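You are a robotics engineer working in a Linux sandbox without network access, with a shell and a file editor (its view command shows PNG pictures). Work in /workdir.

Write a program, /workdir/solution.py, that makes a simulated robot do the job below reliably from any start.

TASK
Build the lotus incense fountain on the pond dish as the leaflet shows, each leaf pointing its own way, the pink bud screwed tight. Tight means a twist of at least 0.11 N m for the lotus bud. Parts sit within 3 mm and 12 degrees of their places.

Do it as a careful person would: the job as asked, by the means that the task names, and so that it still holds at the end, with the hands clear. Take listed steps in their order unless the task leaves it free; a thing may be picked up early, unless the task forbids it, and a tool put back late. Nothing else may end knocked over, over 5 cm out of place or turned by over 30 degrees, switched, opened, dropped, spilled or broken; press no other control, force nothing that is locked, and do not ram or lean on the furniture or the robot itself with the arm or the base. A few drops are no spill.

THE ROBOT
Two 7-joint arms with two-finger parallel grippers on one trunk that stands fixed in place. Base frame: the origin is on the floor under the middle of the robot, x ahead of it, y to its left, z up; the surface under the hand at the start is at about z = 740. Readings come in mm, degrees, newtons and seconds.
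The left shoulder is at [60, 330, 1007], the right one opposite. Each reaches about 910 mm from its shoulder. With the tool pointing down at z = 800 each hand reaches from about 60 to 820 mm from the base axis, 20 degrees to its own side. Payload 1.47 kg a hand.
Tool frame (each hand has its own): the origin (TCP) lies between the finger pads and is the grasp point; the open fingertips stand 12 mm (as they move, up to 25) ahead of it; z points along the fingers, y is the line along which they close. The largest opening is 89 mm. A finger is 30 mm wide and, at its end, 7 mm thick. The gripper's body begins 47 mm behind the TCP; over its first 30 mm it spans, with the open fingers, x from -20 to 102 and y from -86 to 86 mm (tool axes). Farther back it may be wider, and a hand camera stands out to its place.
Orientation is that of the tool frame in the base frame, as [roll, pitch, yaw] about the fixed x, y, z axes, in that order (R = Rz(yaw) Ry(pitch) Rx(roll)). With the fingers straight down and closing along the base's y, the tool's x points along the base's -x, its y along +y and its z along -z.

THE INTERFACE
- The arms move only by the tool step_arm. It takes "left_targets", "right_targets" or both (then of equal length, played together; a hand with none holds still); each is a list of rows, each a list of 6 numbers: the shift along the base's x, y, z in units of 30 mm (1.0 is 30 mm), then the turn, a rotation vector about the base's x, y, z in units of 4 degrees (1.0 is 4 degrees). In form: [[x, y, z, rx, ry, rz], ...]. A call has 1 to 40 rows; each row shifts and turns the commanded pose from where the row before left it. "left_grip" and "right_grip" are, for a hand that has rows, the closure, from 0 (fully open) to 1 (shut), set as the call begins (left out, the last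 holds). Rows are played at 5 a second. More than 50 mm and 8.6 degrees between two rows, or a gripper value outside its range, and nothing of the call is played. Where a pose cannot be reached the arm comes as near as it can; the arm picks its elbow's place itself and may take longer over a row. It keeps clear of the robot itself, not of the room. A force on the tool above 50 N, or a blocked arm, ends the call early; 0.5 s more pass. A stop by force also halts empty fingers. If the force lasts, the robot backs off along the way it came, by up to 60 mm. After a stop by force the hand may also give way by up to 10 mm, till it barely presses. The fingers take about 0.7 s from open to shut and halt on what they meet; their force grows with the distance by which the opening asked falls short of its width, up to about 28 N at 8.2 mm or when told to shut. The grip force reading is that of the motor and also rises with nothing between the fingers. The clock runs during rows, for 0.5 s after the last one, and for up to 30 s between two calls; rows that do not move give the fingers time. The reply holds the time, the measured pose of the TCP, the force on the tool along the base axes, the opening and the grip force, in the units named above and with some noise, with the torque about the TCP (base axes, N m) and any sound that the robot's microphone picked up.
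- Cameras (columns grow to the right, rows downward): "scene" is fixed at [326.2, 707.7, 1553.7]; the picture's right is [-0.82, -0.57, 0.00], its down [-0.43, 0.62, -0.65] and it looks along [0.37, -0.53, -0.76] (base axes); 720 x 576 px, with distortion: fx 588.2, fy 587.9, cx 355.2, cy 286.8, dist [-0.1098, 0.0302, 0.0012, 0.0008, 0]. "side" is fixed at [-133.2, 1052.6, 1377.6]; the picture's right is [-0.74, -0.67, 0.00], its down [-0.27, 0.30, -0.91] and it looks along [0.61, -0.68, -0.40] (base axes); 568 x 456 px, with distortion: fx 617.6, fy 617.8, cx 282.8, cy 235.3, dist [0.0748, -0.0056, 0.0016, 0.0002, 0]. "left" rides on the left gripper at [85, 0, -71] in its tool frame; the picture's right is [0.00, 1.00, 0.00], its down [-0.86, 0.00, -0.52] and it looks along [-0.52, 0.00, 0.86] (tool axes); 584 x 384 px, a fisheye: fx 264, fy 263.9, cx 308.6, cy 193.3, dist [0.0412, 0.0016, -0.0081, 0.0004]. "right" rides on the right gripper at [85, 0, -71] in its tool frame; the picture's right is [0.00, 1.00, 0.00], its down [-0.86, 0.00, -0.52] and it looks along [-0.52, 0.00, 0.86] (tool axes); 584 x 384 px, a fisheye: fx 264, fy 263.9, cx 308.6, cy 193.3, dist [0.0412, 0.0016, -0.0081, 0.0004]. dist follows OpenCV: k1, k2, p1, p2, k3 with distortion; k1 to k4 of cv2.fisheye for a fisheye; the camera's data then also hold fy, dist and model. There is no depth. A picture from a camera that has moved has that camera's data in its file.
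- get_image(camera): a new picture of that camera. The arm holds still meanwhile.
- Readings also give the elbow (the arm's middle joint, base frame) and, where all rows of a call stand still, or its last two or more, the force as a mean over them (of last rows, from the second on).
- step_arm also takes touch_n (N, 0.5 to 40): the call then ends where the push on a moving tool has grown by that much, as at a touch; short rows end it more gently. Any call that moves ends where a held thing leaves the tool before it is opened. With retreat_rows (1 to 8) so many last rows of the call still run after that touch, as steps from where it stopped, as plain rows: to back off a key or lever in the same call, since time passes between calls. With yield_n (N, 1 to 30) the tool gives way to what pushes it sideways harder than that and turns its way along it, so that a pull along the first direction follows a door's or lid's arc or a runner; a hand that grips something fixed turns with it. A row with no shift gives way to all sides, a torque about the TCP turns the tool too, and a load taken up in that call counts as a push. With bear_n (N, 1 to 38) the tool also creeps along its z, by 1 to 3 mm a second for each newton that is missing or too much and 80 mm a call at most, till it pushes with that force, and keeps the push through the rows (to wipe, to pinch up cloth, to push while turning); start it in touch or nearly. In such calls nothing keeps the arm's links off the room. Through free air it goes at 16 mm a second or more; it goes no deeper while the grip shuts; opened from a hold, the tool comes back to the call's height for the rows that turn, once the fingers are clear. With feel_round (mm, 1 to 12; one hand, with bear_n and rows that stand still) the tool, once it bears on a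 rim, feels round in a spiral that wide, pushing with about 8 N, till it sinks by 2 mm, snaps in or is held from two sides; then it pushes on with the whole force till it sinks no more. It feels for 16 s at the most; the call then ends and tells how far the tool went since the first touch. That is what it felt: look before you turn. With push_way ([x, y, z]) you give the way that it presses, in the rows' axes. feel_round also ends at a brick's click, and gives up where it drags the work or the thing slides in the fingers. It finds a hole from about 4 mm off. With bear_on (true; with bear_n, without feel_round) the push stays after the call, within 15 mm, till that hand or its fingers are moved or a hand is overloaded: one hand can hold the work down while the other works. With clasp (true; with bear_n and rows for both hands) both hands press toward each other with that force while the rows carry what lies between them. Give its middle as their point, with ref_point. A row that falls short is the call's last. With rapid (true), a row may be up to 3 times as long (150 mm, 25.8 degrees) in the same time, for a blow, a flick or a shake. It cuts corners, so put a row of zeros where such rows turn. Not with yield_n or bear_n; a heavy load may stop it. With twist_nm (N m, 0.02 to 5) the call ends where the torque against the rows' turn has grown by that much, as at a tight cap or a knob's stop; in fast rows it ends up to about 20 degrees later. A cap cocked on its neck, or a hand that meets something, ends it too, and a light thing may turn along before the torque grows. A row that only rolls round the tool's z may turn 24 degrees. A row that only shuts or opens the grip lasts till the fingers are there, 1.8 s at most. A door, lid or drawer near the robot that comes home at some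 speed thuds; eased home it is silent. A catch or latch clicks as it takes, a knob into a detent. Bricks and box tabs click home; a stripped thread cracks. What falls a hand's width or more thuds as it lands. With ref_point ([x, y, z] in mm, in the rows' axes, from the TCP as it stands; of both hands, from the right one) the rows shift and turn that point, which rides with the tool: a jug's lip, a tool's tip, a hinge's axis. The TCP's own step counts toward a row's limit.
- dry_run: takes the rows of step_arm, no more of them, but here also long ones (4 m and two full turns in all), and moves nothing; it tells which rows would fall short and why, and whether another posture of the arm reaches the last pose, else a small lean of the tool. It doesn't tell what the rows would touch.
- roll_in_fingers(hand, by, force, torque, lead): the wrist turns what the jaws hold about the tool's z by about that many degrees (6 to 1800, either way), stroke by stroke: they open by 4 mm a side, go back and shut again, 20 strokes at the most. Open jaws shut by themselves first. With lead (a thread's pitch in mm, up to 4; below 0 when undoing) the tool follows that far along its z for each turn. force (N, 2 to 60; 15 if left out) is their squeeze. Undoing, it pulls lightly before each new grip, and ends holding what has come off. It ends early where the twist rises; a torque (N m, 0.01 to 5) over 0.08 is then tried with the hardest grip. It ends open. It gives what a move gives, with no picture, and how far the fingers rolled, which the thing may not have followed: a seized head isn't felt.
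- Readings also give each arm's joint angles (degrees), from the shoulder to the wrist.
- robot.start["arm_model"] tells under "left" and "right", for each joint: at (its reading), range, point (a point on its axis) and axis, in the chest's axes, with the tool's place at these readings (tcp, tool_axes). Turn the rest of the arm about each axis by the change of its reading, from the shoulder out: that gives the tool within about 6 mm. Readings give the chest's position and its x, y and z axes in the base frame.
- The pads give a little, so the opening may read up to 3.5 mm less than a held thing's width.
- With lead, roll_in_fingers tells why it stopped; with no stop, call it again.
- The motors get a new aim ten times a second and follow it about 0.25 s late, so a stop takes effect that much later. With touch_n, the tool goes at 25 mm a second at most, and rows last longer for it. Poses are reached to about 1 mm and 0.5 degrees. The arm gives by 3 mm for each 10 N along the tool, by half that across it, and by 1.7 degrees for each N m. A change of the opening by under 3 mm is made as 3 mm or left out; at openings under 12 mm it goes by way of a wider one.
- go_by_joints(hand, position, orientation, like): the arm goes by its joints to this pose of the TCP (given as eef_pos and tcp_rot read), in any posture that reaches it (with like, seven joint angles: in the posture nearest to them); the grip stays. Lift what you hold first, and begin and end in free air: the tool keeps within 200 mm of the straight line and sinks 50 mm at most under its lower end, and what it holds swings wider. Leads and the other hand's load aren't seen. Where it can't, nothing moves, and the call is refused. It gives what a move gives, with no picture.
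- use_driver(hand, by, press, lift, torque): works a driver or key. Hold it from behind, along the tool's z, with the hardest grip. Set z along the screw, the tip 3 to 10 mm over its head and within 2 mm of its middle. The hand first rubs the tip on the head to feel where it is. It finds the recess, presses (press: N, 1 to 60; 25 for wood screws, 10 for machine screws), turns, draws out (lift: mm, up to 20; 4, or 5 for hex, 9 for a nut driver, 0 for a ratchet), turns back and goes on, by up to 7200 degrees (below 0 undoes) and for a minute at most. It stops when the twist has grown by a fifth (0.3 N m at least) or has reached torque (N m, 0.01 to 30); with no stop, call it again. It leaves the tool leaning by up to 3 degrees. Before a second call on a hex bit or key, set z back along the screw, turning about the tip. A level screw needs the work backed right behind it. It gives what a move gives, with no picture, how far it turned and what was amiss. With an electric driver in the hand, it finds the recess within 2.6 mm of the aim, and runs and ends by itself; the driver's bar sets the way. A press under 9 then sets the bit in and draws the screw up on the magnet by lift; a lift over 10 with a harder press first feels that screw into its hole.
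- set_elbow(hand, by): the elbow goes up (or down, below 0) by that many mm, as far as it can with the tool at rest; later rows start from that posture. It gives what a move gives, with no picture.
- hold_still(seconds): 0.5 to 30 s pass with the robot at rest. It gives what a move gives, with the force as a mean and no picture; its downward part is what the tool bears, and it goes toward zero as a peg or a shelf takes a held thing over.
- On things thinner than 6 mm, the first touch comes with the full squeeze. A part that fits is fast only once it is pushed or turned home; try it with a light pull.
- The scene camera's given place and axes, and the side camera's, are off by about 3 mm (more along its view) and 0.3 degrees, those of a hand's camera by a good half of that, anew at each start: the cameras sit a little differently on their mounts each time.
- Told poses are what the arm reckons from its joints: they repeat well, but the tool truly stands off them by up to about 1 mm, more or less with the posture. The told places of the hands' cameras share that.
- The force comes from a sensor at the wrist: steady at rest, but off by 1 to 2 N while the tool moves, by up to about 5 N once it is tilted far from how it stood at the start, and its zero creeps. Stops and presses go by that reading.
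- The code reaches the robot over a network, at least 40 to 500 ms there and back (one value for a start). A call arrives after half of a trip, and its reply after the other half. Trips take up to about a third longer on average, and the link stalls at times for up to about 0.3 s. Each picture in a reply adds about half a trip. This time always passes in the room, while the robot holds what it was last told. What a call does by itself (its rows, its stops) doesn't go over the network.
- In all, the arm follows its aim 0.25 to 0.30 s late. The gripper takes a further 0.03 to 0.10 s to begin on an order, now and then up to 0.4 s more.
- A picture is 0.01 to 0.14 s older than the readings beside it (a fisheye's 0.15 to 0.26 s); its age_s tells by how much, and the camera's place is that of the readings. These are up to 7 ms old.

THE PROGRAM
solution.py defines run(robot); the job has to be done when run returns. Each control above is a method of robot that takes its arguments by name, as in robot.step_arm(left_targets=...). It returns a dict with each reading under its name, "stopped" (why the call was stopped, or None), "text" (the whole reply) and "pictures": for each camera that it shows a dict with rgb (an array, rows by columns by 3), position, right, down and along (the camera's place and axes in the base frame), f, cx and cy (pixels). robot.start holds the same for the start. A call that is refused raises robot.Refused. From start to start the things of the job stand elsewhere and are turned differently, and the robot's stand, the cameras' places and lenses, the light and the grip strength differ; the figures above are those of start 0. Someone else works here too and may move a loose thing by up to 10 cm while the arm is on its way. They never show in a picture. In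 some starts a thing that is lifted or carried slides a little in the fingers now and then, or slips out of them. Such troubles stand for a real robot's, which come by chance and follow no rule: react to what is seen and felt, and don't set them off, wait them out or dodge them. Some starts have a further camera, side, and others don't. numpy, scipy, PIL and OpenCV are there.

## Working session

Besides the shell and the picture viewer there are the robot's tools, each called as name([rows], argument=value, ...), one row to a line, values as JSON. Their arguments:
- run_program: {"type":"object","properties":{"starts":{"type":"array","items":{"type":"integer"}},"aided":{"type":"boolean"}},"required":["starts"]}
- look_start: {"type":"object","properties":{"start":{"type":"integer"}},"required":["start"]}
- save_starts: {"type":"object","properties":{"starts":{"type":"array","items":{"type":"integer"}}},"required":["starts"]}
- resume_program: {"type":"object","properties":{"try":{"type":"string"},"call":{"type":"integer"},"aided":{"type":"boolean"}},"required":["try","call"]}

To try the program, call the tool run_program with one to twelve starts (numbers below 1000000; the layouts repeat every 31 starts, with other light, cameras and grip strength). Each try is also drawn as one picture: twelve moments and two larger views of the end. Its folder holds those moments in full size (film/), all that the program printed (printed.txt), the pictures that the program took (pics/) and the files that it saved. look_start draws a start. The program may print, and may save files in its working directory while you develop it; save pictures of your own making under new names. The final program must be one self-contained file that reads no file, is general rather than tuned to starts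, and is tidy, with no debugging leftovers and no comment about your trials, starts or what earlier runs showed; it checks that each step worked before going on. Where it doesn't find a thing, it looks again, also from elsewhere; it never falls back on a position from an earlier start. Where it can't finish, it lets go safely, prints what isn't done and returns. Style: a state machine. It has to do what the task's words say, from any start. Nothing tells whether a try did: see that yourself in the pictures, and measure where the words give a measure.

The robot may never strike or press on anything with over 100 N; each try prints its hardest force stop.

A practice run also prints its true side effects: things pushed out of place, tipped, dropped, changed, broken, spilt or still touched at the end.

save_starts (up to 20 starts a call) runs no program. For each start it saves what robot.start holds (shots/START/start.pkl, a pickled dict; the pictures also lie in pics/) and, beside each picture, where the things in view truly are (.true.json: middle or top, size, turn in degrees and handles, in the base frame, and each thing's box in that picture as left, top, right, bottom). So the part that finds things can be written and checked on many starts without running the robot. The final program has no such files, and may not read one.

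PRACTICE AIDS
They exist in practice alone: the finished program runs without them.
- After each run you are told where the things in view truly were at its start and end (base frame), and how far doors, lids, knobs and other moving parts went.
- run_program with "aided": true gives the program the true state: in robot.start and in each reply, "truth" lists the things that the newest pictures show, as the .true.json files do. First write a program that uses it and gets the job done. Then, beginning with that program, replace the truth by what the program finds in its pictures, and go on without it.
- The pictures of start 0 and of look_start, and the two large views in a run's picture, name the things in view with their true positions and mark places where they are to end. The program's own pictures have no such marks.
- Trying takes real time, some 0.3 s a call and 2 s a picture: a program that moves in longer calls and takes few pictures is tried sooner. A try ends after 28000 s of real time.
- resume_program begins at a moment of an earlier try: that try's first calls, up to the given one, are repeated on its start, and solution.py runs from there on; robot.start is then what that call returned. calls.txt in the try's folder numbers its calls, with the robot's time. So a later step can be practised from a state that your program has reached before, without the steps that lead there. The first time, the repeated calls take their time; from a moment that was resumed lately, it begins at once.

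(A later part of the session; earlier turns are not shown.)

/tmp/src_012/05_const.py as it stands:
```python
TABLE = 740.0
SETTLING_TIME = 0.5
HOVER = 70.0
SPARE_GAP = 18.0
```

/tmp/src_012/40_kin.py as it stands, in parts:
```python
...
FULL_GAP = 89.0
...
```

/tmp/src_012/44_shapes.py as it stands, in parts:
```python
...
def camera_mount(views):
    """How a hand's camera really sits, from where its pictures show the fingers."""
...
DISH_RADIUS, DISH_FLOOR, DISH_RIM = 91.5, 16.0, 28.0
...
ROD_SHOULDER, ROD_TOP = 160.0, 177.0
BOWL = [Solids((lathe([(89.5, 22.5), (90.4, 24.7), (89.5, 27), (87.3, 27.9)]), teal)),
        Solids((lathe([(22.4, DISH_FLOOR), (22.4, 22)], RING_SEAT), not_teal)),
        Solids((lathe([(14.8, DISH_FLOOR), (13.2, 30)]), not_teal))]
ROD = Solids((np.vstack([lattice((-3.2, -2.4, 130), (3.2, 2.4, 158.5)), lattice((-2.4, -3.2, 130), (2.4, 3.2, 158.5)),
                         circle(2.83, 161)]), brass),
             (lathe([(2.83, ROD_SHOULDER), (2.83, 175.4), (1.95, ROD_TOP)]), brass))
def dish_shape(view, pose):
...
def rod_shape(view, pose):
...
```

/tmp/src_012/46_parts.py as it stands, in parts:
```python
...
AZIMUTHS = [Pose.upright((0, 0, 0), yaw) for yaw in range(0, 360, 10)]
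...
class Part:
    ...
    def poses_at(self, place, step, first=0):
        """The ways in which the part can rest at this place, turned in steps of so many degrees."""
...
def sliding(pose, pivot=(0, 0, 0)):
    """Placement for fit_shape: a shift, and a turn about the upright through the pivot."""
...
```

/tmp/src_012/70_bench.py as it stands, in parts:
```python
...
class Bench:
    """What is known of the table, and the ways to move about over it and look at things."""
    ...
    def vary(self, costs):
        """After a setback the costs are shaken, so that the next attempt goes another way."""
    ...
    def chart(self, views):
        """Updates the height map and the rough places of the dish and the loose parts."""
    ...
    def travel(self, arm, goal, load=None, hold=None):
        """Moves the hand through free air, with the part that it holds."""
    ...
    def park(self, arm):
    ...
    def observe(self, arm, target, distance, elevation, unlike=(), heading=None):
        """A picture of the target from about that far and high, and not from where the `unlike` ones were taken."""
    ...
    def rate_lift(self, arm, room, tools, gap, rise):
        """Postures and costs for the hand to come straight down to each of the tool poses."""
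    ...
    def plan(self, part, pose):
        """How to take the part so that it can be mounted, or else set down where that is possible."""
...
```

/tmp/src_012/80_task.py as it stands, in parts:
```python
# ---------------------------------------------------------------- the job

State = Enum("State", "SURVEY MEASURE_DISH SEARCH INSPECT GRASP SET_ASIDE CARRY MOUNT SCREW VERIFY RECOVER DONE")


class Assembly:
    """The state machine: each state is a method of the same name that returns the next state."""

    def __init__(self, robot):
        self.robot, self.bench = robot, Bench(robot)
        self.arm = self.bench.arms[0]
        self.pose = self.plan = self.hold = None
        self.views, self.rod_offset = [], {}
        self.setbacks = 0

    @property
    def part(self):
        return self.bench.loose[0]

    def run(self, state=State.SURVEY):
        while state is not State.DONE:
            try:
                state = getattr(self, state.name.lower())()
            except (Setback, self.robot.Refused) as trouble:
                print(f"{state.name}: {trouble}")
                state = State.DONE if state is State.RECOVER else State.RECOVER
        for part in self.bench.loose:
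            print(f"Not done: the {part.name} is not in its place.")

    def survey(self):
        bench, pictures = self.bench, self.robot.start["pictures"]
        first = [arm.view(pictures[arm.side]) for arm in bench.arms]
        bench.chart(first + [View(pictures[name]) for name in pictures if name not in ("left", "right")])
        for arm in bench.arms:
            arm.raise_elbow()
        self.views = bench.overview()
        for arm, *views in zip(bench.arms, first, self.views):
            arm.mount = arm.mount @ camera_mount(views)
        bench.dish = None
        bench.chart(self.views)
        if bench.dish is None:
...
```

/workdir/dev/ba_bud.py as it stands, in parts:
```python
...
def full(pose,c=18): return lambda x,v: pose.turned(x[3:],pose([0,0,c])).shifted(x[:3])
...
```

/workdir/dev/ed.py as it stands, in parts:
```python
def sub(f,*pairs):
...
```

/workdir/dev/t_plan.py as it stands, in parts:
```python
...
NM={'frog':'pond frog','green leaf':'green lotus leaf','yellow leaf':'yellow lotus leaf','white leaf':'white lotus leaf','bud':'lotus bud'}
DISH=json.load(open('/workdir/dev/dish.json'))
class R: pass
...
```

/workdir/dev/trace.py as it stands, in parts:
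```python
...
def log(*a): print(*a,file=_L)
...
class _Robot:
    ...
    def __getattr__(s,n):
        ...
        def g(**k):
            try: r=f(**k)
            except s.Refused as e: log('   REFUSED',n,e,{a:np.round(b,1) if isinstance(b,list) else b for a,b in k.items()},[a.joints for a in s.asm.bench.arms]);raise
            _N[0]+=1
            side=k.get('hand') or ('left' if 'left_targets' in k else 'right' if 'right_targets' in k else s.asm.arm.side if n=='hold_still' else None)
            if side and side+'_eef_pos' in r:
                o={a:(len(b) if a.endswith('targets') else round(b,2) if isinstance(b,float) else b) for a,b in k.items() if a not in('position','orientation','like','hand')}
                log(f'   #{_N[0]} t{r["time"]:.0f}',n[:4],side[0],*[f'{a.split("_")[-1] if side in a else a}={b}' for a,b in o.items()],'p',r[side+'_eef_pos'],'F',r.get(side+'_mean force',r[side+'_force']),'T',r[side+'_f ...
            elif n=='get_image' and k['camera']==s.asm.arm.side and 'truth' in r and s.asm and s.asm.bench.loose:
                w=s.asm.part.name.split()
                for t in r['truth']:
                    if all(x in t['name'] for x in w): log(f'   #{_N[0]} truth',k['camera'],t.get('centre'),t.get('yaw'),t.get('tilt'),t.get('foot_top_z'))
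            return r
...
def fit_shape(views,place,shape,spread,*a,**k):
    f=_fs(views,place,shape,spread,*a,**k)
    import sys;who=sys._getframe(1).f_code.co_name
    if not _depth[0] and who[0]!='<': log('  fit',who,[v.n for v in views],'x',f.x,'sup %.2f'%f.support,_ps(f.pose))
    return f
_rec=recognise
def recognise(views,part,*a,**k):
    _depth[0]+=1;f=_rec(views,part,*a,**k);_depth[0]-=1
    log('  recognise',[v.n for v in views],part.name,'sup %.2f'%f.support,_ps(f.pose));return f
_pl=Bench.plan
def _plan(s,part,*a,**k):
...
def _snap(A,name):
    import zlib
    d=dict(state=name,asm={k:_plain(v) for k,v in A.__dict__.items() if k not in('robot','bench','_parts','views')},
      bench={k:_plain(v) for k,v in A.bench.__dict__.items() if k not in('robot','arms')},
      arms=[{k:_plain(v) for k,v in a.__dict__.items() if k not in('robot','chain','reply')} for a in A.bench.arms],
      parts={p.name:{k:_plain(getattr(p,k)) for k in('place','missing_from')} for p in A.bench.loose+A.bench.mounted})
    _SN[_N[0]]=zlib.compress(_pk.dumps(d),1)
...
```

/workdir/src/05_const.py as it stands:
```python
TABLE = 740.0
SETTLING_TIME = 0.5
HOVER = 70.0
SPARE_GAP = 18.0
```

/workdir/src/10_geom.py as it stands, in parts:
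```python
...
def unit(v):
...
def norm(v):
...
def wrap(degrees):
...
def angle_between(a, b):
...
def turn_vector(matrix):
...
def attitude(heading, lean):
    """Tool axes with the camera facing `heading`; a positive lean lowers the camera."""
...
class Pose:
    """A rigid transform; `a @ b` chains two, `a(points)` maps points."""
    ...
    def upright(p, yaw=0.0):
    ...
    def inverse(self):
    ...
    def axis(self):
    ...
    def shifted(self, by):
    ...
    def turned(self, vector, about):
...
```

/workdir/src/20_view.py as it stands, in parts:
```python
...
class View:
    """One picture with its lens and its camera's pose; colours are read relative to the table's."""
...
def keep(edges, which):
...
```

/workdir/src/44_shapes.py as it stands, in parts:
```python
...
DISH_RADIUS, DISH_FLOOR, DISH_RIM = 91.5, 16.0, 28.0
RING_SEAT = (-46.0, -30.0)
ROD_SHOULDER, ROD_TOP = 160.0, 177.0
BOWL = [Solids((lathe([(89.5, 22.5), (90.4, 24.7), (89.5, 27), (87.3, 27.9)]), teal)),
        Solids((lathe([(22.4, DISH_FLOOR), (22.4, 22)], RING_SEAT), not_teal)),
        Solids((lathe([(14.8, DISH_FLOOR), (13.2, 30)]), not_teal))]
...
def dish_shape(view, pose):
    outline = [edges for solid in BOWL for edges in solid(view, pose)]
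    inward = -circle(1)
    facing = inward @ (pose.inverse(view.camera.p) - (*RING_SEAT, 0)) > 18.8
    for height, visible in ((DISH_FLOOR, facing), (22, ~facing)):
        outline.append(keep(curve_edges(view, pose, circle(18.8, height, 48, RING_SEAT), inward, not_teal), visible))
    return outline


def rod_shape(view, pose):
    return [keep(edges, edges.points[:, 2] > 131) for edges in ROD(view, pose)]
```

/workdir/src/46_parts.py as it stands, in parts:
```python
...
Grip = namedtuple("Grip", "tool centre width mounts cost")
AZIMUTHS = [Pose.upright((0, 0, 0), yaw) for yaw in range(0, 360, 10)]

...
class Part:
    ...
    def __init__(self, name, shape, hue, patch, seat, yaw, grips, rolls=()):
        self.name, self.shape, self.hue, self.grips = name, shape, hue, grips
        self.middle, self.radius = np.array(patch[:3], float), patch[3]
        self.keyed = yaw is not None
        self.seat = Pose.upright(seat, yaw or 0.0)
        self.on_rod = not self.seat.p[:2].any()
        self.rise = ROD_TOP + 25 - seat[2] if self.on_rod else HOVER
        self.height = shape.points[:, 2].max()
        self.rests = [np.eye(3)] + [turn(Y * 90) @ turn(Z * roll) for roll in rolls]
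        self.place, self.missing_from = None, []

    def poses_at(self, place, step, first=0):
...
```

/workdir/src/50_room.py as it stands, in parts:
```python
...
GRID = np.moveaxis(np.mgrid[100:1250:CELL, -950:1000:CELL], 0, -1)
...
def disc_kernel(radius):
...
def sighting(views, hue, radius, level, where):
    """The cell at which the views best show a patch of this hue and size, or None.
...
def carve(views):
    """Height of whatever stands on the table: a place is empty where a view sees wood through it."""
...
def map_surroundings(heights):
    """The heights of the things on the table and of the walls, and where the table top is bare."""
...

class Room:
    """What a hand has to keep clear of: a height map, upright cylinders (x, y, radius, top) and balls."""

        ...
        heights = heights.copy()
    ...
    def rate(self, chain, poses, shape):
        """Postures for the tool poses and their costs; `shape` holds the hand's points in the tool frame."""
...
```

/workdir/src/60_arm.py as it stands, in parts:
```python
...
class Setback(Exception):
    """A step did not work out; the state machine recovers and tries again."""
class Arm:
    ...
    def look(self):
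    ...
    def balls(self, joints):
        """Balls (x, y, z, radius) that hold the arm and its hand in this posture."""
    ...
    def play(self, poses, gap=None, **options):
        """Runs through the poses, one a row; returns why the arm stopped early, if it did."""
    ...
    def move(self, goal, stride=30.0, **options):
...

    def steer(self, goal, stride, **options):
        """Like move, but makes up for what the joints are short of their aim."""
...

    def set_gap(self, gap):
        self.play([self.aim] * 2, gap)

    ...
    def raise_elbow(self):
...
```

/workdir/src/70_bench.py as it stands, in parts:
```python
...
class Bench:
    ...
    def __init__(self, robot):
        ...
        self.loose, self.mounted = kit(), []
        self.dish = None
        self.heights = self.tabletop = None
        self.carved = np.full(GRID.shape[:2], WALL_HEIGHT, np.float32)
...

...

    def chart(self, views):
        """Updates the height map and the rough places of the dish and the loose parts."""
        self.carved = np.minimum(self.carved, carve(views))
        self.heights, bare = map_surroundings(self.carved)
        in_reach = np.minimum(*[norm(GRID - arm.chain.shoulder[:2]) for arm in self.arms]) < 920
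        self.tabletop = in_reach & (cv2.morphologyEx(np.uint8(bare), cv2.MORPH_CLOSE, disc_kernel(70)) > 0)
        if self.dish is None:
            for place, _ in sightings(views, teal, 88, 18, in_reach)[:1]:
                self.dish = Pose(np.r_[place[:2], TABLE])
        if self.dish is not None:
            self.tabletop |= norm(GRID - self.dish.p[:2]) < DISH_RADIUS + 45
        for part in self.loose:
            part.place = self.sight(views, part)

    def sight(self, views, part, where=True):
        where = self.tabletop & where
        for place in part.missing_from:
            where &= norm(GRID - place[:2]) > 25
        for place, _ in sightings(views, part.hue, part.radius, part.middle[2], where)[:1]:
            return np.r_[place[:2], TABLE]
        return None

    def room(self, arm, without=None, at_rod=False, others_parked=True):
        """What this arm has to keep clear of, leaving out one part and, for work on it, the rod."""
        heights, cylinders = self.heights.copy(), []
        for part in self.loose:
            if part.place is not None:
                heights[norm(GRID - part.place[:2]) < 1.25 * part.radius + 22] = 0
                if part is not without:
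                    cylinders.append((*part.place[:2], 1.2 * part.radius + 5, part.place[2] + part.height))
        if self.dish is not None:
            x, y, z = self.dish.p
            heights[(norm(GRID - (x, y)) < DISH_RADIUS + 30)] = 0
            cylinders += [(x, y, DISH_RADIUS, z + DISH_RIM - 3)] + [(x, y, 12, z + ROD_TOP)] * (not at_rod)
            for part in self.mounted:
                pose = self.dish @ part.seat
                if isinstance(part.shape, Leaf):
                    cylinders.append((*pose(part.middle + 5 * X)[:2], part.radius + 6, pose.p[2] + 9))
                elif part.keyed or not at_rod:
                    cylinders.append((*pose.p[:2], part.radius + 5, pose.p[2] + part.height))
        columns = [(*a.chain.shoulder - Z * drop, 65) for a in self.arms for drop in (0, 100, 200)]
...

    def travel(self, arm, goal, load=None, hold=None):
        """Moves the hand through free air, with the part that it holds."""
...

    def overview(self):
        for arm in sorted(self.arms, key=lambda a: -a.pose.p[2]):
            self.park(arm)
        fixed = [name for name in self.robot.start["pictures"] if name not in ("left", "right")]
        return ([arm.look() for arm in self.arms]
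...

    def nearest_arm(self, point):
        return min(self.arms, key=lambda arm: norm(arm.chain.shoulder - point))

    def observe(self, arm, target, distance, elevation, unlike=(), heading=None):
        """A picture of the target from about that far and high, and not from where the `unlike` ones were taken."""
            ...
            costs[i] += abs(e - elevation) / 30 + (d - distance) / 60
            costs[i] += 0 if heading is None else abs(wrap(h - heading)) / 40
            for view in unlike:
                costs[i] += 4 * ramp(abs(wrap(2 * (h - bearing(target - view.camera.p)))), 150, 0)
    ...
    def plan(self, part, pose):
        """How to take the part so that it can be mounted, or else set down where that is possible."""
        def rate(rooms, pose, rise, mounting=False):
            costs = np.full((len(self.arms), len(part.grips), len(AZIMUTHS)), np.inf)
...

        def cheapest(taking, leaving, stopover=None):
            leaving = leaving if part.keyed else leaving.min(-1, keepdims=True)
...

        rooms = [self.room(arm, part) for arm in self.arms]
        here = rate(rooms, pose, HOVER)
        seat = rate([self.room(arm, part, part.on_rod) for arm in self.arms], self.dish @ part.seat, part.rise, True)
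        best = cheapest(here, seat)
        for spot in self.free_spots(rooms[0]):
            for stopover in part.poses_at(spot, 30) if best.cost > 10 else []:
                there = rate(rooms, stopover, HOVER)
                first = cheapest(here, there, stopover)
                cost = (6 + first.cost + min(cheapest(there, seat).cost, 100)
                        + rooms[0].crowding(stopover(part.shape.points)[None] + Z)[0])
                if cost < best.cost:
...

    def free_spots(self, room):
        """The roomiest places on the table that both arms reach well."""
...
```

```bash
cd /workdir && cat > /tmp/e.py <<'E'
import sys;sys.path.insert(0,'/workdir/dev')
from ed import sub
open('/workdir/src/05_const.py','w').write('''TABLE = 740.0         # height of the table top, mm
SETTLING_TIME = 0.5   # wait before a picture, s
HOVER = 70.0          # height from which the hand comes straight down, mm
SPARE_GAP = 18.0      # how much wider than a part the fingers open to take it, mm
SHADED = 0.5          # weight of the hue in fits to a part that the hand may shade
STROKE = 90           # turn of the bud per grip, degrees
TIGHT = 0.11          # twist that the bud has to bear, N m
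FIRM = 0.16           # twist to which it is tightened, N m
PATIENCE = 9          # setbacks per part


''')
sub(44,('def rod_shape',None),'''def rod_shape(lowest):
    """The rod's outline above this height."""
    return lambda view, pose: [keep(edges, edges.points[:, 2] > max(lowest, 131)) for edges in ROD(view, pose)]


''')
sub(46,('        self.on_rod = not','        self.height'),'''        self.on_rod = not self.seat.p[:2].any()
        self.entry = (ROD_TOP if self.on_rod else RING_TOP) - seat[2]
''','''self.place, self.missing_from = None, []
''','''self.place, self.missing_from, self.maybe_on_dish = None, [], False

    def variants(self, pose):
        """The poses that are as good as this one."""
        return [pose] if self.keyed else [pose @ azimuth for azimuth in AZIMUTHS]
''',('def recognise',None),'''def best_fit(views, part, guesses, rise=0.5):
    """Fits the part from each guess, which may be off by `rise` in height, and returns the best fit."""
    rough = [fit_shape(views, sliding(guess, part.middle), part.shape, (2.5, 2.5, rise, 8), (10,)) for guess in guesses]
    return max((fit_shape(views, sliding(fit.pose, part.middle), part.shape, (1.5, 1.5, rise, 4))
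                for fit in sorted(rough, key=support_of)[-3:]), key=support_of)


def recognise(view, part, place):
    """The best fit of the part, lying in any way, to the patch that was sighted over the place."""
    patch, fits = place + part.middle[2] * Z, []
    for first in (0, 10):
        slant = (view.camera.p - patch) / (view.camera.p - patch)[2] - Z
        guesses = part.poses_at(np.r_[patch[:2], place[2]], 20, first)
        fits.append(best_fit([view], part, [g.shifted(slant * (g(part.middle) - patch)[2]) for g in guesses]))
        patch = fits[-1].pose(part.middle)
    return max(fits, key=support_of)


''')
sub(44,'RING_SEAT = (-46.0, -30.0)','RING_SEAT, RING_TOP = (-46.0, -30.0), 22.0','(22.4, 22)','(22.4, RING_TOP)','(22, ~facing)','(RING_TOP, ~facing)')
sub(50,('class Room:','        grown ='),'''def stamp(heights, centre, radius, height, hollow=0.0):
    """Puts an upright cylinder or ring on a height map."""
    distance = norm(GRID - centre[:2])
    covered = (distance <= radius) & (distance >= hollow)
    heights[covered] = np.maximum(heights[covered], height)


class Room:
    """What an arm has to keep clear of: a height map, and balls (x, y, z, radius)."""

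    def __init__(self, heights, balls):
''')
sub(60,('    def steer','    def set_gap'),'''    def steer(self, goal, stride=30.0):
        """Like move, but from where the tool is read to be: that makes up for friction in the joints."""
        self.aim = Pose(self.pose.p, self.aim.R)
        return self.move(goal, stride)

    def twist(self, by, **options):
        """Turns the tool about the upright through the TCP."""
        count = math.ceil(abs(by) / 8.2)
        return self.play([self.aim.turned(Z * by * (k + 1) / count, self.aim.p) for k in range(count)], **options)

''')
sub(60,('    def twist','    def set_gap'),'')
sub(70,('    def chart','    def travel'),'''    def chart(self, views):
        """Updates the height map and the rough places of the dish and the loose parts."""
        self.carved = np.minimum(self.carved, carve(views))
        self.heights, bare = map_surroundings(self.carved)
        self.tabletop = self.in_reach & (cv2.morphologyEx(np.uint8(bare), cv2.MORPH_CLOSE, disc_kernel(70)) > 0)
        for part in self.loose:
            place = self.sight(views, part)
            if place is not None:
                part.place = place

    def sight_dish(self, views):
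        """Takes the dish's rough place from the views, if they show it."""
        cell = sighting(views, teal, 88, TABLE + 18, self.in_reach)
        if cell is not None and (self.dish is None or norm(GRID[cell] - self.dish.p[:2]) > 20):
            self.dish = Pose(np.r_[GRID[cell], TABLE])
        return cell is not None

    def sight(self, views, part, where=True):
        """The point under the part, as far as the views show it."""
        floor = self.floor()
        where = where & np.where(floor > 0, part.maybe_on_dish, self.tabletop)
        for place in part.missing_from:
            where &= norm(GRID - place[:2]) > 25
        cell = sighting(views, part.hue, part.radius, TABLE + floor + part.middle[2], where)
        return None if cell is None else np.r_[GRID[cell], TABLE + floor[cell]]

    def floor(self):
        """Height map of what a part can come to rest on: the dish's floor and the mounted leaves."""
        heights = np.zeros(GRID.shape[:2], np.float32)
        if self.dish is not None:
            stamp(heights, self.dish.p, DISH_RADIUS, DISH_FLOOR)
        for part in self.mounted:
            if isinstance(part.shape, Leaf):
                stamp(heights, (self.dish @ part.seat)(part.middle + 5 * X), part.radius + 6, part.seat.p[2] + 8)
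        return heights

    def fountain_shape(self, view, pose):
        """The outline of the dish with the frog and the leaves that are on it."""
        return dish_shape(view, pose) + [edges._replace(points=part.seat(edges.points))
                                         for part in self.mounted if part.keyed
                                         for edges in part.shape(view, pose @ part.seat)]

    def on_rod(self, pose):
        return norm((pose.p - self.dish.p)[:2]) < 9

    def rise(self, pose):
        """How far a part has to go straight up from this pose to be free."""
        return TABLE + ROD_TOP + 25 - pose.p[2] if self.on_rod(pose) else HOVER

    def room(self, arm, without=None, at_rod=False, others_parked=True):
        """What this arm has to keep clear of, leaving out one part and, for work on it, the rod."""
        heights = self.heights.copy()
        placed = [part for part in self.loose if part.place is not None]
        for part in placed:
            heights[norm(GRID - part.place[:2]) < 1.25 * part.radius + 22] = 0
        if self.dish is not None:
            heights = np.where(norm(GRID - self.dish.p[:2]) < DISH_RADIUS + 30, self.floor(), heights)
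            stamp(heights, self.dish.p, DISH_RADIUS, DISH_RIM - 2, DISH_RADIUS - 9)
            if not at_rod:
                stamp(heights, self.dish.p, 14, ROD_TOP + 30 * self.capped)
            for part in self.mounted:
                if not part.on_rod:
                    stamp(heights, self.dish(part.seat.p), part.radius + 5, part.seat.p[2] + part.height)
        for part in placed:
            if part is not without:
                stamp(heights, part.place, 1.2 * part.radius + 5, part.place[2] - TABLE + part.height)
        columns = [(*a.chain.shoulder - Z * drop, 65) for a in self.arms for drop in (0, 100, 200)]
        columns += [(0, 0, height, 50) for height in range(800, 1500, 80)]
        others = [a.balls(a.home_joints if others_parked else a.joints) for a in self.arms if a is not arm]
        return Room(heights, np.vstack([columns] + others))

''','''        self.dish = None
''','''        self.dish, self.capped = None, False
        self.in_reach = np.minimum(*[norm(GRID - arm.chain.shoulder[:2]) for arm in self.arms]) < 920
''','the rough places of the dish and the loose parts','the rough places of the loose parts',
('    def nearest_arm','    def observe'),'''    def clear_for(self, arm):
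        for other in self.arms:
            if other is not arm:
                self.park(other)
        return arm

    def nearest_arm(self, point):
        return self.clear_for(min(self.arms, key=lambda arm: norm(arm.chain.shoulder - point)))

    def sweep(self, first):
        """Yields pictures of the whole table from nearby, beginning round the given point."""
        unseen = self.tabletop | (self.floor() > 0)
        while unseen.any():
            target = np.r_[GRID[unseen][norm(GRID[unseen] - first[:2]).argmin()], TABLE]
            unseen &= norm(GRID - target[:2]) > 210
            with suppress(Setback):
                yield self.observe(self.nearest_arm(target), target, 260, 50)

''',('        def rate(rooms, pose','        def cheapest'),'''        def rate(pose):
            threaded = self.on_rod(pose)
            costs = np.full((len(self.arms), len(part.grips), len(AZIMUTHS)), np.inf)
            for a, g in np.ndindex(costs.shape[:2]):
                grip = part.grips[g]
                if grip.mounts or not threaded:
                    tools = [pose @ azimuth @ grip.tool for azimuth in AZIMUTHS]
                    _, costs[a, g] = self.rate_lift(self.arms[a], rooms[a, threaded], tools,
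                                                    grip.width + SPARE_GAP, self.rise(pose))
            return costs

''',('        rooms = [self.room(arm, part) for','        best = cheapest'),'''        rooms = {(a, threaded): self.room(arm, part, threaded)
                 for a, arm in enumerate(self.arms) for threaded in (False, True)}
        here, seat = rate(pose), rate(self.dish @ part.seat)
''','self.free_spots(rooms[0])','self.free_spots(rooms[0, False])','rate(rooms, stopover, HOVER)','rate(stopover)','rooms[0].crowding','rooms[0, False].crowding',
'    def free_spots','''    def plan_strokes(self, part):
        """The arm, and the tool's axes at the start of a stroke, for screwing the part on from above."""
        options = []
        for arm in self.arms:
            room = self.room(arm, part, at_rod=True)
            for lean in (0, -6, 6, -10, 10, -14, 14, -20, 20, -28, 28):
                tools = [self.dish @ part.seat @ azimuth @ Pose(20 * Z, attitude(0, lean)) for azimuth in AZIMUTHS]
                joints, costs = self.rate_lift(arm, room, tools, 42, 50)
                for k, tool in enumerate(tools):
                    stroke = k - np.arange(STROKE // 10 + 1)
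                    if np.isfinite(costs[stroke]).all() and np.abs(np.diff(joints[stroke], axis=0)).max() < 30:
                        options.append((self.vary(costs[stroke].max() + abs(lean) / 6), arm, tool.R))
        if not options:
            raise Setback(f"no hand can turn the {part.name}")
        return min(options, key=lambda option: option[0])[1:]

    def free_spots''')
open('/workdir/src/80_task.py','w').write('''# ---------------------------------------------------------------- the job

State = Enum("State", "SURVEY MEASURE_DISH SEARCH INSPECT GRASP SET_ASIDE CARRY MOUNT "
                      "REGRIP SCREW TIGHTEN VERIFY RECOVER FINISH DONE")

# Where a part that catches is tried next: along the fingers' width, where the hold is less sure, and across it.
PROBES = [(0, 0), (1, 0), (-1, 0), (0, 0.9), (0, -0.9), (2, 0), (-2, 0),
          *[(u, v) for u in (1, -1, 2, -2) for v in (0.9, -0.9)], (3, 0), (-3, 0)]


class Assembly:
    """The state machine: each state is a method of the same name that returns the next state."""

    def __init__(self, robot):
        self.robot, self.bench = robot, Bench(robot)
        self.arm = self.bench.arms[0]
        self.rod_offset = {arm: np.zeros(3) for arm in self.bench.arms}
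        self.dish_checked = False
        self.views, self.pose, self.plan = [], None, None   # the part as it lies, and how it is to be taken
        self.hold = self.seen_hold = None                   # its pose in the tool's frame, reckoned and seen
        self.target = self.hover = None                     # where it is going, and where the hand came down from
        self.wind_up, self.strokes = None, 0                # the tool's pose at the start of a stroke
        self.setbacks = 0

    @property
    def part(self):
        return self.bench.loose[0]

    @property
    def seat(self):
        """The part's place, as the working arm has measured it."""
        return self.bench.dish.shifted(self.rod_offset[self.arm]) @ self.part.seat

    def run(self, state=State.SURVEY):
        while state is not State.DONE:
            try:
                state = getattr(self, state.name.lower())()
            except (Setback, self.robot.Refused) as trouble:
                print(f"{state.name}: {trouble}")
                self.setbacks += 1
                state = State.RECOVER if self.setbacks <= PATIENCE else State.FINISH

    # ---- finding things

    def survey(self):
        """Charts the table from the first pictures and finds how the hands' cameras sit."""
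        bench, pictures = self.bench, self.robot.start["pictures"]
        views = [arm.view(pictures[arm.side]) for arm in bench.arms]
        views += [View(pictures[name]) for name in pictures if name not in ("left", "right")]
        bench.sight_dish(views)
        bench.chart(views)
        for arm in bench.arms:
            arm.raise_elbow()
        bench.park_all()
        for arm, first in zip(bench.arms, views):
            arm.mount = camera_mount([first, arm.look()])
        return State.MEASURE_DISH

    def measure_dish(self):
        """Finds the dish's place and turn, then the rod's tip with each hand."""
        bench = self.bench
        views = bench.overview()
        if not bench.sight_dish(views):
            views = next(([view] for view in bench.sweep(self.arm.pose.p) if bench.sight_dish([view])), None)
            if views is None:
                raise Setback("the dish is not in sight")
        for _ in range(3):
            bench.dish = fit_shape(views, sliding(bench.dish), BOWL[0], (10, 10, 0.1, 0.1)).pose
        bench.chart(views)
        nearest = self.arm = bench.nearest_arm(bench.dish.p)
        views = self.look_round(bench.dish(DISH_FLOOR * Z), 250, 55, 2)
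        rim = fit_shape(views, sliding(bench.dish), BOWL[0], (6, 6, 0.5, 0.1)).pose
        fit = max((fit_shape(views, sliding(Pose.upright(rim.p, yaw)), bench.fountain_shape, (1, 1, 0.5, 5))
                   for yaw in range(0, 360, 12)), key=support_of)
        if fit.support < (0.35 if bench.mounted else 0.5):
            raise Setback("the dish is not where it was sighted")
        bench.dish = fit.pose
        for arm in sorted(bench.arms, key=lambda a: a is not nearest):
            self.arm = bench.clear_for(arm)
            views = self.look_round(bench.dish(ROD_SHOULDER * Z), 135, 30, 3)
            fit = fit_shape(views, sliding(bench.dish), rod_shape(self.part.seat.p[2] + 1), (2, 2, 1.5, 0.01))
            self.rod_offset[arm] = fit.x[:3] * (fit.support > 0.6)
        self.dish_checked = True
        return State.VERIFY if self.part.maybe_on_dish else State.SEARCH

    def look_round(self, target, distance, elevation, count):
        views = []
        for _ in range(count):
            views.append(self.bench.observe(self.arm, target, distance, elevation, views))
        return views

    def search(self):
        """Finds the next part's rough place: from afar, and failing that by going over the table."""
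        bench, part = self.bench, self.part
        bench.chart(bench.overview())
        if part.place is None:
            places = (bench.sight([view], part) for view in bench.sweep(bench.dish.p))
            part.place = next((place for place in places if place is not None), None)
        if part.place is None:
            part.missing_from.clear()
            raise Setback(f"the {part.name} is not in sight")
        self.arm = bench.nearest_arm(part.place)
        return State.INSPECT

    def inspect(self):
        """Makes sure from nearby that this is the part, and plans how to take it."""
        self.look_at_part()
        self.plan = self.bench.plan(self.part, self.pose)
        return State.GRASP

    def look_at_part(self):
        bench, part = self.bench, self.part
        sighted, doubtful = part.place, []
        for _ in range(4):
            view = bench.observe(self.arm, part.place + part.middle[2] * Z, 140 + part.radius, 55, doubtful)
            place = bench.sight([view], part, norm(GRID - part.place[:2]) < 130)
            if place is not None:
                moved, part.place = norm(place - part.place), place
                if moved > 35:
                    continue
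                fit = recognise(view, part, place)
                if fit.support > part.likeness:
                    self.views, self.pose = [view], fit.pose
                    part.place = np.r_[fit.pose(part.middle)[:2], place[2]]
                    return
            elif doubtful:
                break
            doubtful.append(view)
        part.missing_from += [sighted, part.place]
        part.place = None
        raise Setback(f"the {part.name} is not where it was sighted")

    # ---- taking and carrying

    def grasp(self):
        if self.plan.arm is not self.arm:
            self.arm, self.views = self.bench.clear_for(self.plan.arm), []
        arm, part, grip = self.arm, self.part, self.plan.grip
        rise = self.bench.rise(self.pose) * Z
        arm.set_gap(grip.width + SPARE_GAP)
        self.bench.travel(arm, (self.pose @ grip.tool).shifted(rise))
        self.hover = arm.aim
        self.follow_part()
        if arm.move(self.pose @ grip.tool, 5, touch_n=6) and norm((self.pose @ grip.tool).p - arm.pose.p) > 2:
            raise Setback("the hand met something on its way down")
        self.follow_part()
        if norm((self.pose @ grip.tool).p - arm.pose.p) > 1.2:
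            arm.move(self.pose @ grip.tool)
        arm.set_gap(grip.width - 12)
        if not grip.width - 3.6 < arm.gap < grip.width + 2.5:
            raise Setback(f"the fingers missed the {part.name}")
        offset = (arm.pose.inverse @ self.pose)(grip.centre) - grip.tool.inverse(grip.centre)
        self.hold = grip.tool.inverse.shifted(offset * (1, 0, 1))
        self.seen_hold = self.fit_hold(arm.look(), self.hold, 1.0).pose
        self.hover = arm.aim.shifted(rise)
        self.withdraw()
        self.require_hold()
        return State.CARRY if self.plan.stopover is None else State.SET_ASIDE

    def follow_part(self):
        """Checks that the part is still there, and refines its pose with the new picture."""
        place, shape = sliding(self.pose, self.part.middle), self.part.shape
        self.views.append(self.arm.look())
        fit = fit_shape(self.views[-1:], place, shape, (1.5, 1.5, 0.5, 2), hue_weight=SHADED)
        if fit.support < 0.3 or norm(fit.x[:3]) > 5:
            raise Setback(f"the {self.part.name} has moved")
        if len(self.views) > 1:
            fit = fit_shape(self.views, place, shape, (1.5, 1.5, 0.7, 2), (5, 3), SHADED)
        self.pose = fit.pose

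    def holding(self):
        return self.hold is not None and self.arm.gap > self.plan.grip.width - 9

    def require_hold(self):
        if not self.holding():
            raise Setback(f"the {self.part.name} has slipped out of the fingers")

    def fit_hold(self, view, hold, freedom):
        """Fits the part between the fingers; the fit's pose is in the tool's frame."""
        def moved(x):
            return hold.turned(Y * x[3] + hold.axis * x[4], hold(self.plan.grip.centre)).shifted(x[:3])
        spread = (1.5 * freedom, 0.4, 1.5 * freedom, 3 * freedom, 1.5 * freedom)
        fit = fit_shape([view], lambda x, _: view.tool @ moved(x), self.part.shape, spread, hue_weight=SHADED)
        return fit._replace(pose=moved(fit.x))

    def follow_slide(self):
        """Looks whether the part has slid in the fingers, and if so corrects the hold."""
        view, seen = self.arm.look(), self.seen_hold
        down, centre = -self.arm.pose.R[2], seen(self.plan.grip.centre)
        near = self.fit_hold(view, seen, 1.0)
        far = max((self.fit_hold(view, seen.turned(Y * tilt, centre).shifted(down * sunk), 1.0)
                   for tilt in range(-32, 33, 8) for sunk in (0, 5)), key=support_of)
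        fit = far if far.support > near.support + 0.15 else near
        if fit.support > self.fit_hold(view, seen, 0.003).support + 0.15:
            self.hold, self.seen_hold = fit.pose @ seen.inverse @ self.hold, fit.pose

    def bring_over(self, targets):
        """Carries the part to above the handiest of the targets."""
        arm, bench, part = self.arm, self.bench, self.part
        rise = bench.rise(targets[0])
        joints, costs = bench.rate_lift(arm, bench.room(arm, part, bench.on_rod(targets[0])),
                                        [target.shifted(2 * Z) @ self.hold.inverse for target in targets],
                                        self.plan.grip.width + 12, rise - 2)
        costs += np.abs(joints - arm.joints).max(1) / 100 - [3 * target.axis[2] for target in targets]
        if not np.isfinite(costs.min()):
            raise Setback("the hand cannot get there with this grip")
        self.target = targets[costs.argmin()]
        bench.travel(arm, self.target.shifted(rise * Z) @ self.hold.inverse, part, self.hold)
        self.require_hold()
        self.hover = arm.aim
        self.follow_slide()

    def set_aside(self):
        """Puts the part down on the table, to take it anew."""
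        part, poses = self.part, [self.plan.stopover]
        if self.plan.stopover is None:
            spots = self.bench.free_spots(self.bench.room(self.arm, part))
            poses = [pose for spot in spots for pose in part.poses_at(spot, 30)] or [self.pose]
        self.bring_over([target for pose in poses for target in part.variants(pose)])
        self.arm.move(self.target.shifted(8 * Z) @ self.hold.inverse, 5, touch_n=6)
        self.lower(-3, 1, 2.5)
        self.let_go()
        part.place, part.maybe_on_dish = np.r_[self.target(part.middle)[:2], TABLE], False
        part.missing_from.clear()
        return State.INSPECT if self.dish_checked else State.MEASURE_DISH

    def carry(self):
        self.part.place, self.part.maybe_on_dish, self.dish_checked = None, True, False
        self.part.missing_from.clear()
        self.bring_over(self.part.variants(self.seat))
        slide, centre = self.plan.grip.tool @ self.hold, self.plan.grip.centre
        if angle_between(slide.axis, Z) > 9 or norm(slide(centre) - centre) > 8:
            raise Setback(f"the {self.part.name} has slid too far in the fingers")
        return State.MOUNT

    # ---- mounting

    def mount(self):
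        """Feeds the part over the rod or into its ring, and lets go only once it is felt to bear."""
        entry = self.part.entry
        seated = self.target @ self.hold.inverse
        self.arm.move(seated.shifted((entry + 14) * Z), 5, touch_n=6)
        self.arm.steer(seated.shifted((entry + 4) * Z), 3)
        self.work_down(entry - 5, 1.0, 2.5, 1.5 if self.part.on_rod else 2.5)
        if self.part.name == "bud":
            self.lower(-1, 1, 3)
            self.require_hold()
            self.bench.capped = True
            self.let_go()
            return State.REGRIP
        if self.part.on_rod:
            self.work_down(entry - 24, 1.2, 3, 0.8)
            self.work_down(6, 4, 6, 0.8)
        touched = self.lower(-5, 1, 2.5)
        self.require_hold()
        if not touched:
            raise Setback(f"the {self.part.name} has not met its seat")
        self.let_go()
        return State.VERIFY

    def clearance(self):
        """How far the held part is above its target."""
        return self.arm.pose(self.hold.p)[2] - self.target.p[2]

    def lower(self, clearance, stride, touch):
        return self.arm.move(self.arm.aim.shifted((clearance - self.clearance()) * Z), stride, touch_n=touch)

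    def work_down(self, clearance, stride, touch, pitch):
        """Lowers the part; where it catches, it is lifted a little and tried to the sides, `pitch` apart."""
        arm, first = self.arm, self.arm.pose
        across = unit(first.R[:, 1] * (1, 1, 0))
        for u, v in PROBES:
            if u or v:
                height, stride = arm.pose.p[2] + 3, min(stride, 2)
                arm.move(arm.aim.shifted(5 * Z))
                arm.steer(Pose((*first.p[:2], height), arm.aim.R).shifted(pitch * (u * np.cross(across, Z) + v * across)))
            caught = self.lower(clearance, stride, touch)
            self.require_hold()
            if not caught or self.clearance() < clearance + 1:
                return
        raise Setback(f"the {self.part.name} does not go down")

    def withdraw(self):
        """Goes straight up again to the height that the hand came down from."""
        hover, self.hover = self.hover, None
        if self.arm.move(self.arm.aim.shifted((hover.p - self.arm.aim.p) * Z), 12) and self.hold is None:
            raise Setback("the hand has caught on something")

    def let_go(self):
        self.arm.set_gap(max(self.plan.grip.width + 12, self.arm.gap))
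        self.hold = None
        self.withdraw()
        self.arm.set_gap(FULL_GAP)

    # ---- screwing the bud on

    def regrip(self):
        """Brings an open hand down over the bud, as upright as the arm's reach allows."""
        arm, axes = self.bench.plan_strokes(self.part)
        self.arm = self.bench.clear_for(arm)
        self.wind_up, self.strokes = Pose(self.seat(21 * Z), axes), 0
        arm.set_gap(BUD_WIDTH + 12)
        self.bench.travel(arm, self.wind_up.shifted(52 * Z))
        self.hover = arm.aim
        if arm.move(self.wind_up, 4, touch_n=5):
            raise Setback("the hand met something on its way down")
        return State.SCREW

    def grip_bud(self):
        """Takes the bud at the start of a stroke; returns the torque reading of the empty hand."""
        self.arm.steer(self.wind_up)
        idle = self.arm.torque[2]
        self.arm.set_gap(BUD_WIDTH - 12)
        if self.arm.gap < BUD_WIDTH - 6:
            raise Setback("the bud is not between the fingers")
        return idle

    def release_bud(self):
        """Opens the fingers, and moves the next stroke's axis toward where the bud was pulling."""
        pull = self.arm.force
        self.arm.set_gap(BUD_WIDTH + 9)
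        self.wind_up = self.wind_up.shifted(np.clip(0.15 * (pull - self.arm.force), -0.6, 0.6) * (1, 1, 0))

    def screw(self):
        """One stroke down the thread."""
        self.strokes += 1
        if self.strokes * STROKE > 10 * 360:
            raise Setback("the bud does not get tight")
        self.grip_bud()
        resisted = self.arm.move(self.arm.aim.turned(-STROKE * Z, self.arm.aim.p).shifted(-0.4 * Z), twist_nm=0.1)
        self.release_bud()
        return State.TIGHTEN if resisted else State.SCREW

    def tighten(self):
        """Turns on in small steps, reading the twist that the bud bears at rest."""
        arm, idle, twists = self.arm, self.grip_bud(), [0.0]
        while max(twists) < FIRM and 3 * len(twists) <= STROKE and sum(twist > 0.09 for twist in twists) < 9:
            arm.move(arm.aim.turned(-3 * Z, arm.aim.p))
            twists.append(arm.torque[2] - idle)
        self.release_bud()
        if max(twists) < TIGHT + 0.01:
            return State.SCREW
        print(f"The bud bears a twist of {max(twists):.2f} N m.")
        self.tight = True
        self.let_go()
        return State.VERIFY

    # ---- checking and recovering

    def verify(self):
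        """Looks whether the part sits in its place; one that hangs on the rod is taken off again."""
        bench, part, seat = self.bench, self.part, self.seat
        views = self.look_round(seat(part.height / 2 * Z), 170, 30, 2)
        fit = fit_shape(views, sliding(seat), part.shape, (1.5, 1.5, 3, 6), hue_weight=0.7)
        if not self.dish_checked:
            shape = rod_shape(part.seat.p[2] + part.height + 1) if part.on_rod else dish_shape
            dish = fit if bench.capped else fit_shape(views, sliding(seat @ part.seat.inverse), shape, (2, 2, 0.5, 1))
            if dish.support < 0.45 or norm(dish.x[:2]) > 1.5:
                return State.MEASURE_DISH
            self.dish_checked = True
        if fit.support < 0.45 and part.on_rod:
            fit = best_fit(views, part, [seat @ Pose.upright(height * Z, yaw) for height in np.arange(0, part.entry, 7)
                                         for yaw in range(0, 360 if part.keyed else 1, 15)], 3)
        if fit.support < (0.45 if part.on_rod else 0.4):
            bench.capped = False
            return State.SEARCH
        miss = seat.inverse @ fit.pose
        in_place = abs(miss.p[2]) < 2.6 and norm(miss.p[:2]) < 4 and (abs(miss.yaw) < 8 or not part.keyed)
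        if part.name == "bud" and not (in_place and self.tight):
            bench.capped = True
            return self.redo(State.REGRIP)
        if not in_place:
            self.views, self.pose, self.plan = views, fit.pose, bench.plan(part, fit.pose)
            return self.redo(State.GRASP)
        print(f"The {part.name} is in its place.")
        bench.mounted.append(bench.loose.pop(0))
        self.setbacks = bench.unrest = 0
        return State.SEARCH if bench.loose else State.FINISH

    def redo(self, state):
        print(f"VERIFY: the {self.part.name} does not sit right")
        self.setbacks += 2
        return state if self.setbacks <= PATIENCE else State.FINISH

    def recover(self):
        """Frees the hand, then takes up the work from what is still known for sure."""
        arm = self.arm
        self.bench.unrest = min(self.setbacks - 1, 4)
        self.hover = self.hover or arm.aim.shifted(np.clip(TABLE + 260 - arm.aim.p[2], 0, 40) * Z)
        if self.holding():
            self.withdraw()
            self.plan = self.plan._replace(stopover=None)
            return State.SET_ASIDE
        self.let_go()
        if not self.dish_checked:
            return State.MEASURE_DISH
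        return State.VERIFY if self.part.maybe_on_dish else State.SEARCH

    def finish(self):
        """Sets down whatever is still held, takes the hands away and reports."""
        with suppress(Setback, self.robot.Refused):
            self.hover = self.hover or self.arm.aim
            if self.holding():
                self.arm.move(self.arm.aim.shifted((TABLE - self.arm.aim.p[2]) * Z), 2, touch_n=3)
            self.let_go()
        with suppress(Setback, self.robot.Refused):
            self.bench.park_all()
        for part in self.bench.loose:
            print(f"Not done: the {part.name} is not {'screwed tight' if part.name == 'bud' else 'in its place'}.")
        return State.DONE


def run(robot):
    Assembly(robot).run()
''')
sub(80,'self.arm.set_gap(max(self.plan.grip.width + 12, self.arm.gap))','self.arm.set_gap(max(self.plan.grip.width + 12 if self.plan else 0, self.arm.gap))',
'''        self.setbacks = 0

''','''        self.tight = False
        self.setbacks = 0

''')
sub(70,'''    def overview(self):
        for arm in sorted(self.arms, key=lambda a: -a.pose.p[2]):
            self.park(arm)
''','''    def park_all(self):
        for arm in sorted(self.arms, key=lambda a: -a.pose.p[2]):
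            self.park(arm)

    def overview(self):
        self.park_all()
''','unlike=(), heading=None):','unlike=()):','''            costs[i] += 0 if heading is None else abs(wrap(h - heading)) / 40
''','')
sub(46,'29.2','BUD_WIDTH','AZIMUTHS = [','BUD_WIDTH = 29.2\nAZIMUTHS = [','        self.rests =','        self.likeness = 0.58 if isinstance(shape, Leaf) else 0.5\n        self.rests =')
sub('/workdir/dev/trace.py',"('place','missing_from')","('place','missing_from','maybe_on_dish')",
"def recognise(views,part,*a,**k):\n    _depth[0]+=1;f=_rec(views,part,*a,**k);_depth[0]-=1\n    log('  recognise',[v.n for v in views]","def recognise(views,part,*a,**k):\n    _depth[0]+=1;f=_rec(views,part,*a,**k);_depth[0]-=1\n    log('  recognise',[views.n]",
"if not _depth[0] and who[0]!='<':","if not _depth[0] and who[0]!='<' and who!='best_fit' and sys._getframe(2).f_code.co_name[0]!='<':",
"('STOP '+str(r['stopped'])) if r['stopped'] else ''","('STOP '+str(r['stopped'])[8:].replace('the force on the tool changed by as much as was asked','touch').replace('the torque grew by the amount asked','twist').split(';')[0]) if r['stopped'] else ''",
"and 'joints allow' not in a]","and 'joints allow' not in a and 'stopped in' not in a]",
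"_pl=Bench.plan","""_lo=Assembly.lower
def _lower(s,c,*a):
    r=_lo(s,c,*a)
    if r: log('  lower to %.1f stopped at %.1f'%(c,s.clearance()))
    return r
Assembly.lower=_lower
_sl=Assembly.follow_slide
def _slide(s):
    h=s.hold;_sl(s);c=s.plan.grip.centre
    if s.hold is not h: log('  SLIDE',s.arm.pose.R@(s.hold(c)-h(c)),turn_vector(s.hold.R@h.R.T))
Assembly.follow_slide=_slide
_pl=Bench.plan""")
E
python /tmp/e.py && ./mk.sh && cat dev/t_plan.py
```

```text
from lib import *
import time
NM={'frog':'pond frog','green leaf':'green lotus leaf','yellow leaf':'yellow lotus leaf','white leaf':'white lotus leaf','bud':'lotus bud'}
DISH=json.load(open('/workdir/dev/dish.json'))
class R: pass
for s in map(int,sys.argv[1:]):
    r=R();r.start,V=start_views(s);b=Bench(r);t0=time.time();b.chart(V);T=truth(s)
    for _ in range(3): b.dish=fit_shape(V,sliding(b.dish),BOWL[0],(10,10,.1,.1)).pose
    out=[];errs=[]
    for p in b.loose:
        t=T.get(NM.get(p.name,p.name))
        errs.append(-1 if p.place is None or t is None else int(norm(p.place[:2]-t['centre'][:2])))
    for p in list(b.loose):
        t=T.get(NM.get(p.name,p.name))
        if t is not None:
            c=np.r_[t['centre'][:2],740]
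            pose=p.poses_at(c,360,int(t['yaw']+180)%360)[1] if p.name=='bud' else p.poses_at(c,360,int(t['yaw']-90*(p.name=='frog'))%360)[0]
            if 'leaf' in p.name: pose=pose@Pose((-p.radius/8,0,0))
            p.place=np.r_[pose(p.middle)[:2],740]
            try: pl=b.plan(p,pose);out.append('%s%.1f/%d%s'%(pl.arm.side[0],pl.cost,angle_between(pl.grip.tool.axis,-Z)*-np.sign(pl.grip.tool.R[2,0])+.01,'*' if pl.stopover else ''))
            except Setback as e: out.append('FAIL')
        else: out.append('?')
        b.mounted.append(b.loose.pop(0))
    print(s,b.dish.p[:2].round(),errs,' '.join(out),'%.0fs'%(time.time()-t0),flush=True)
```

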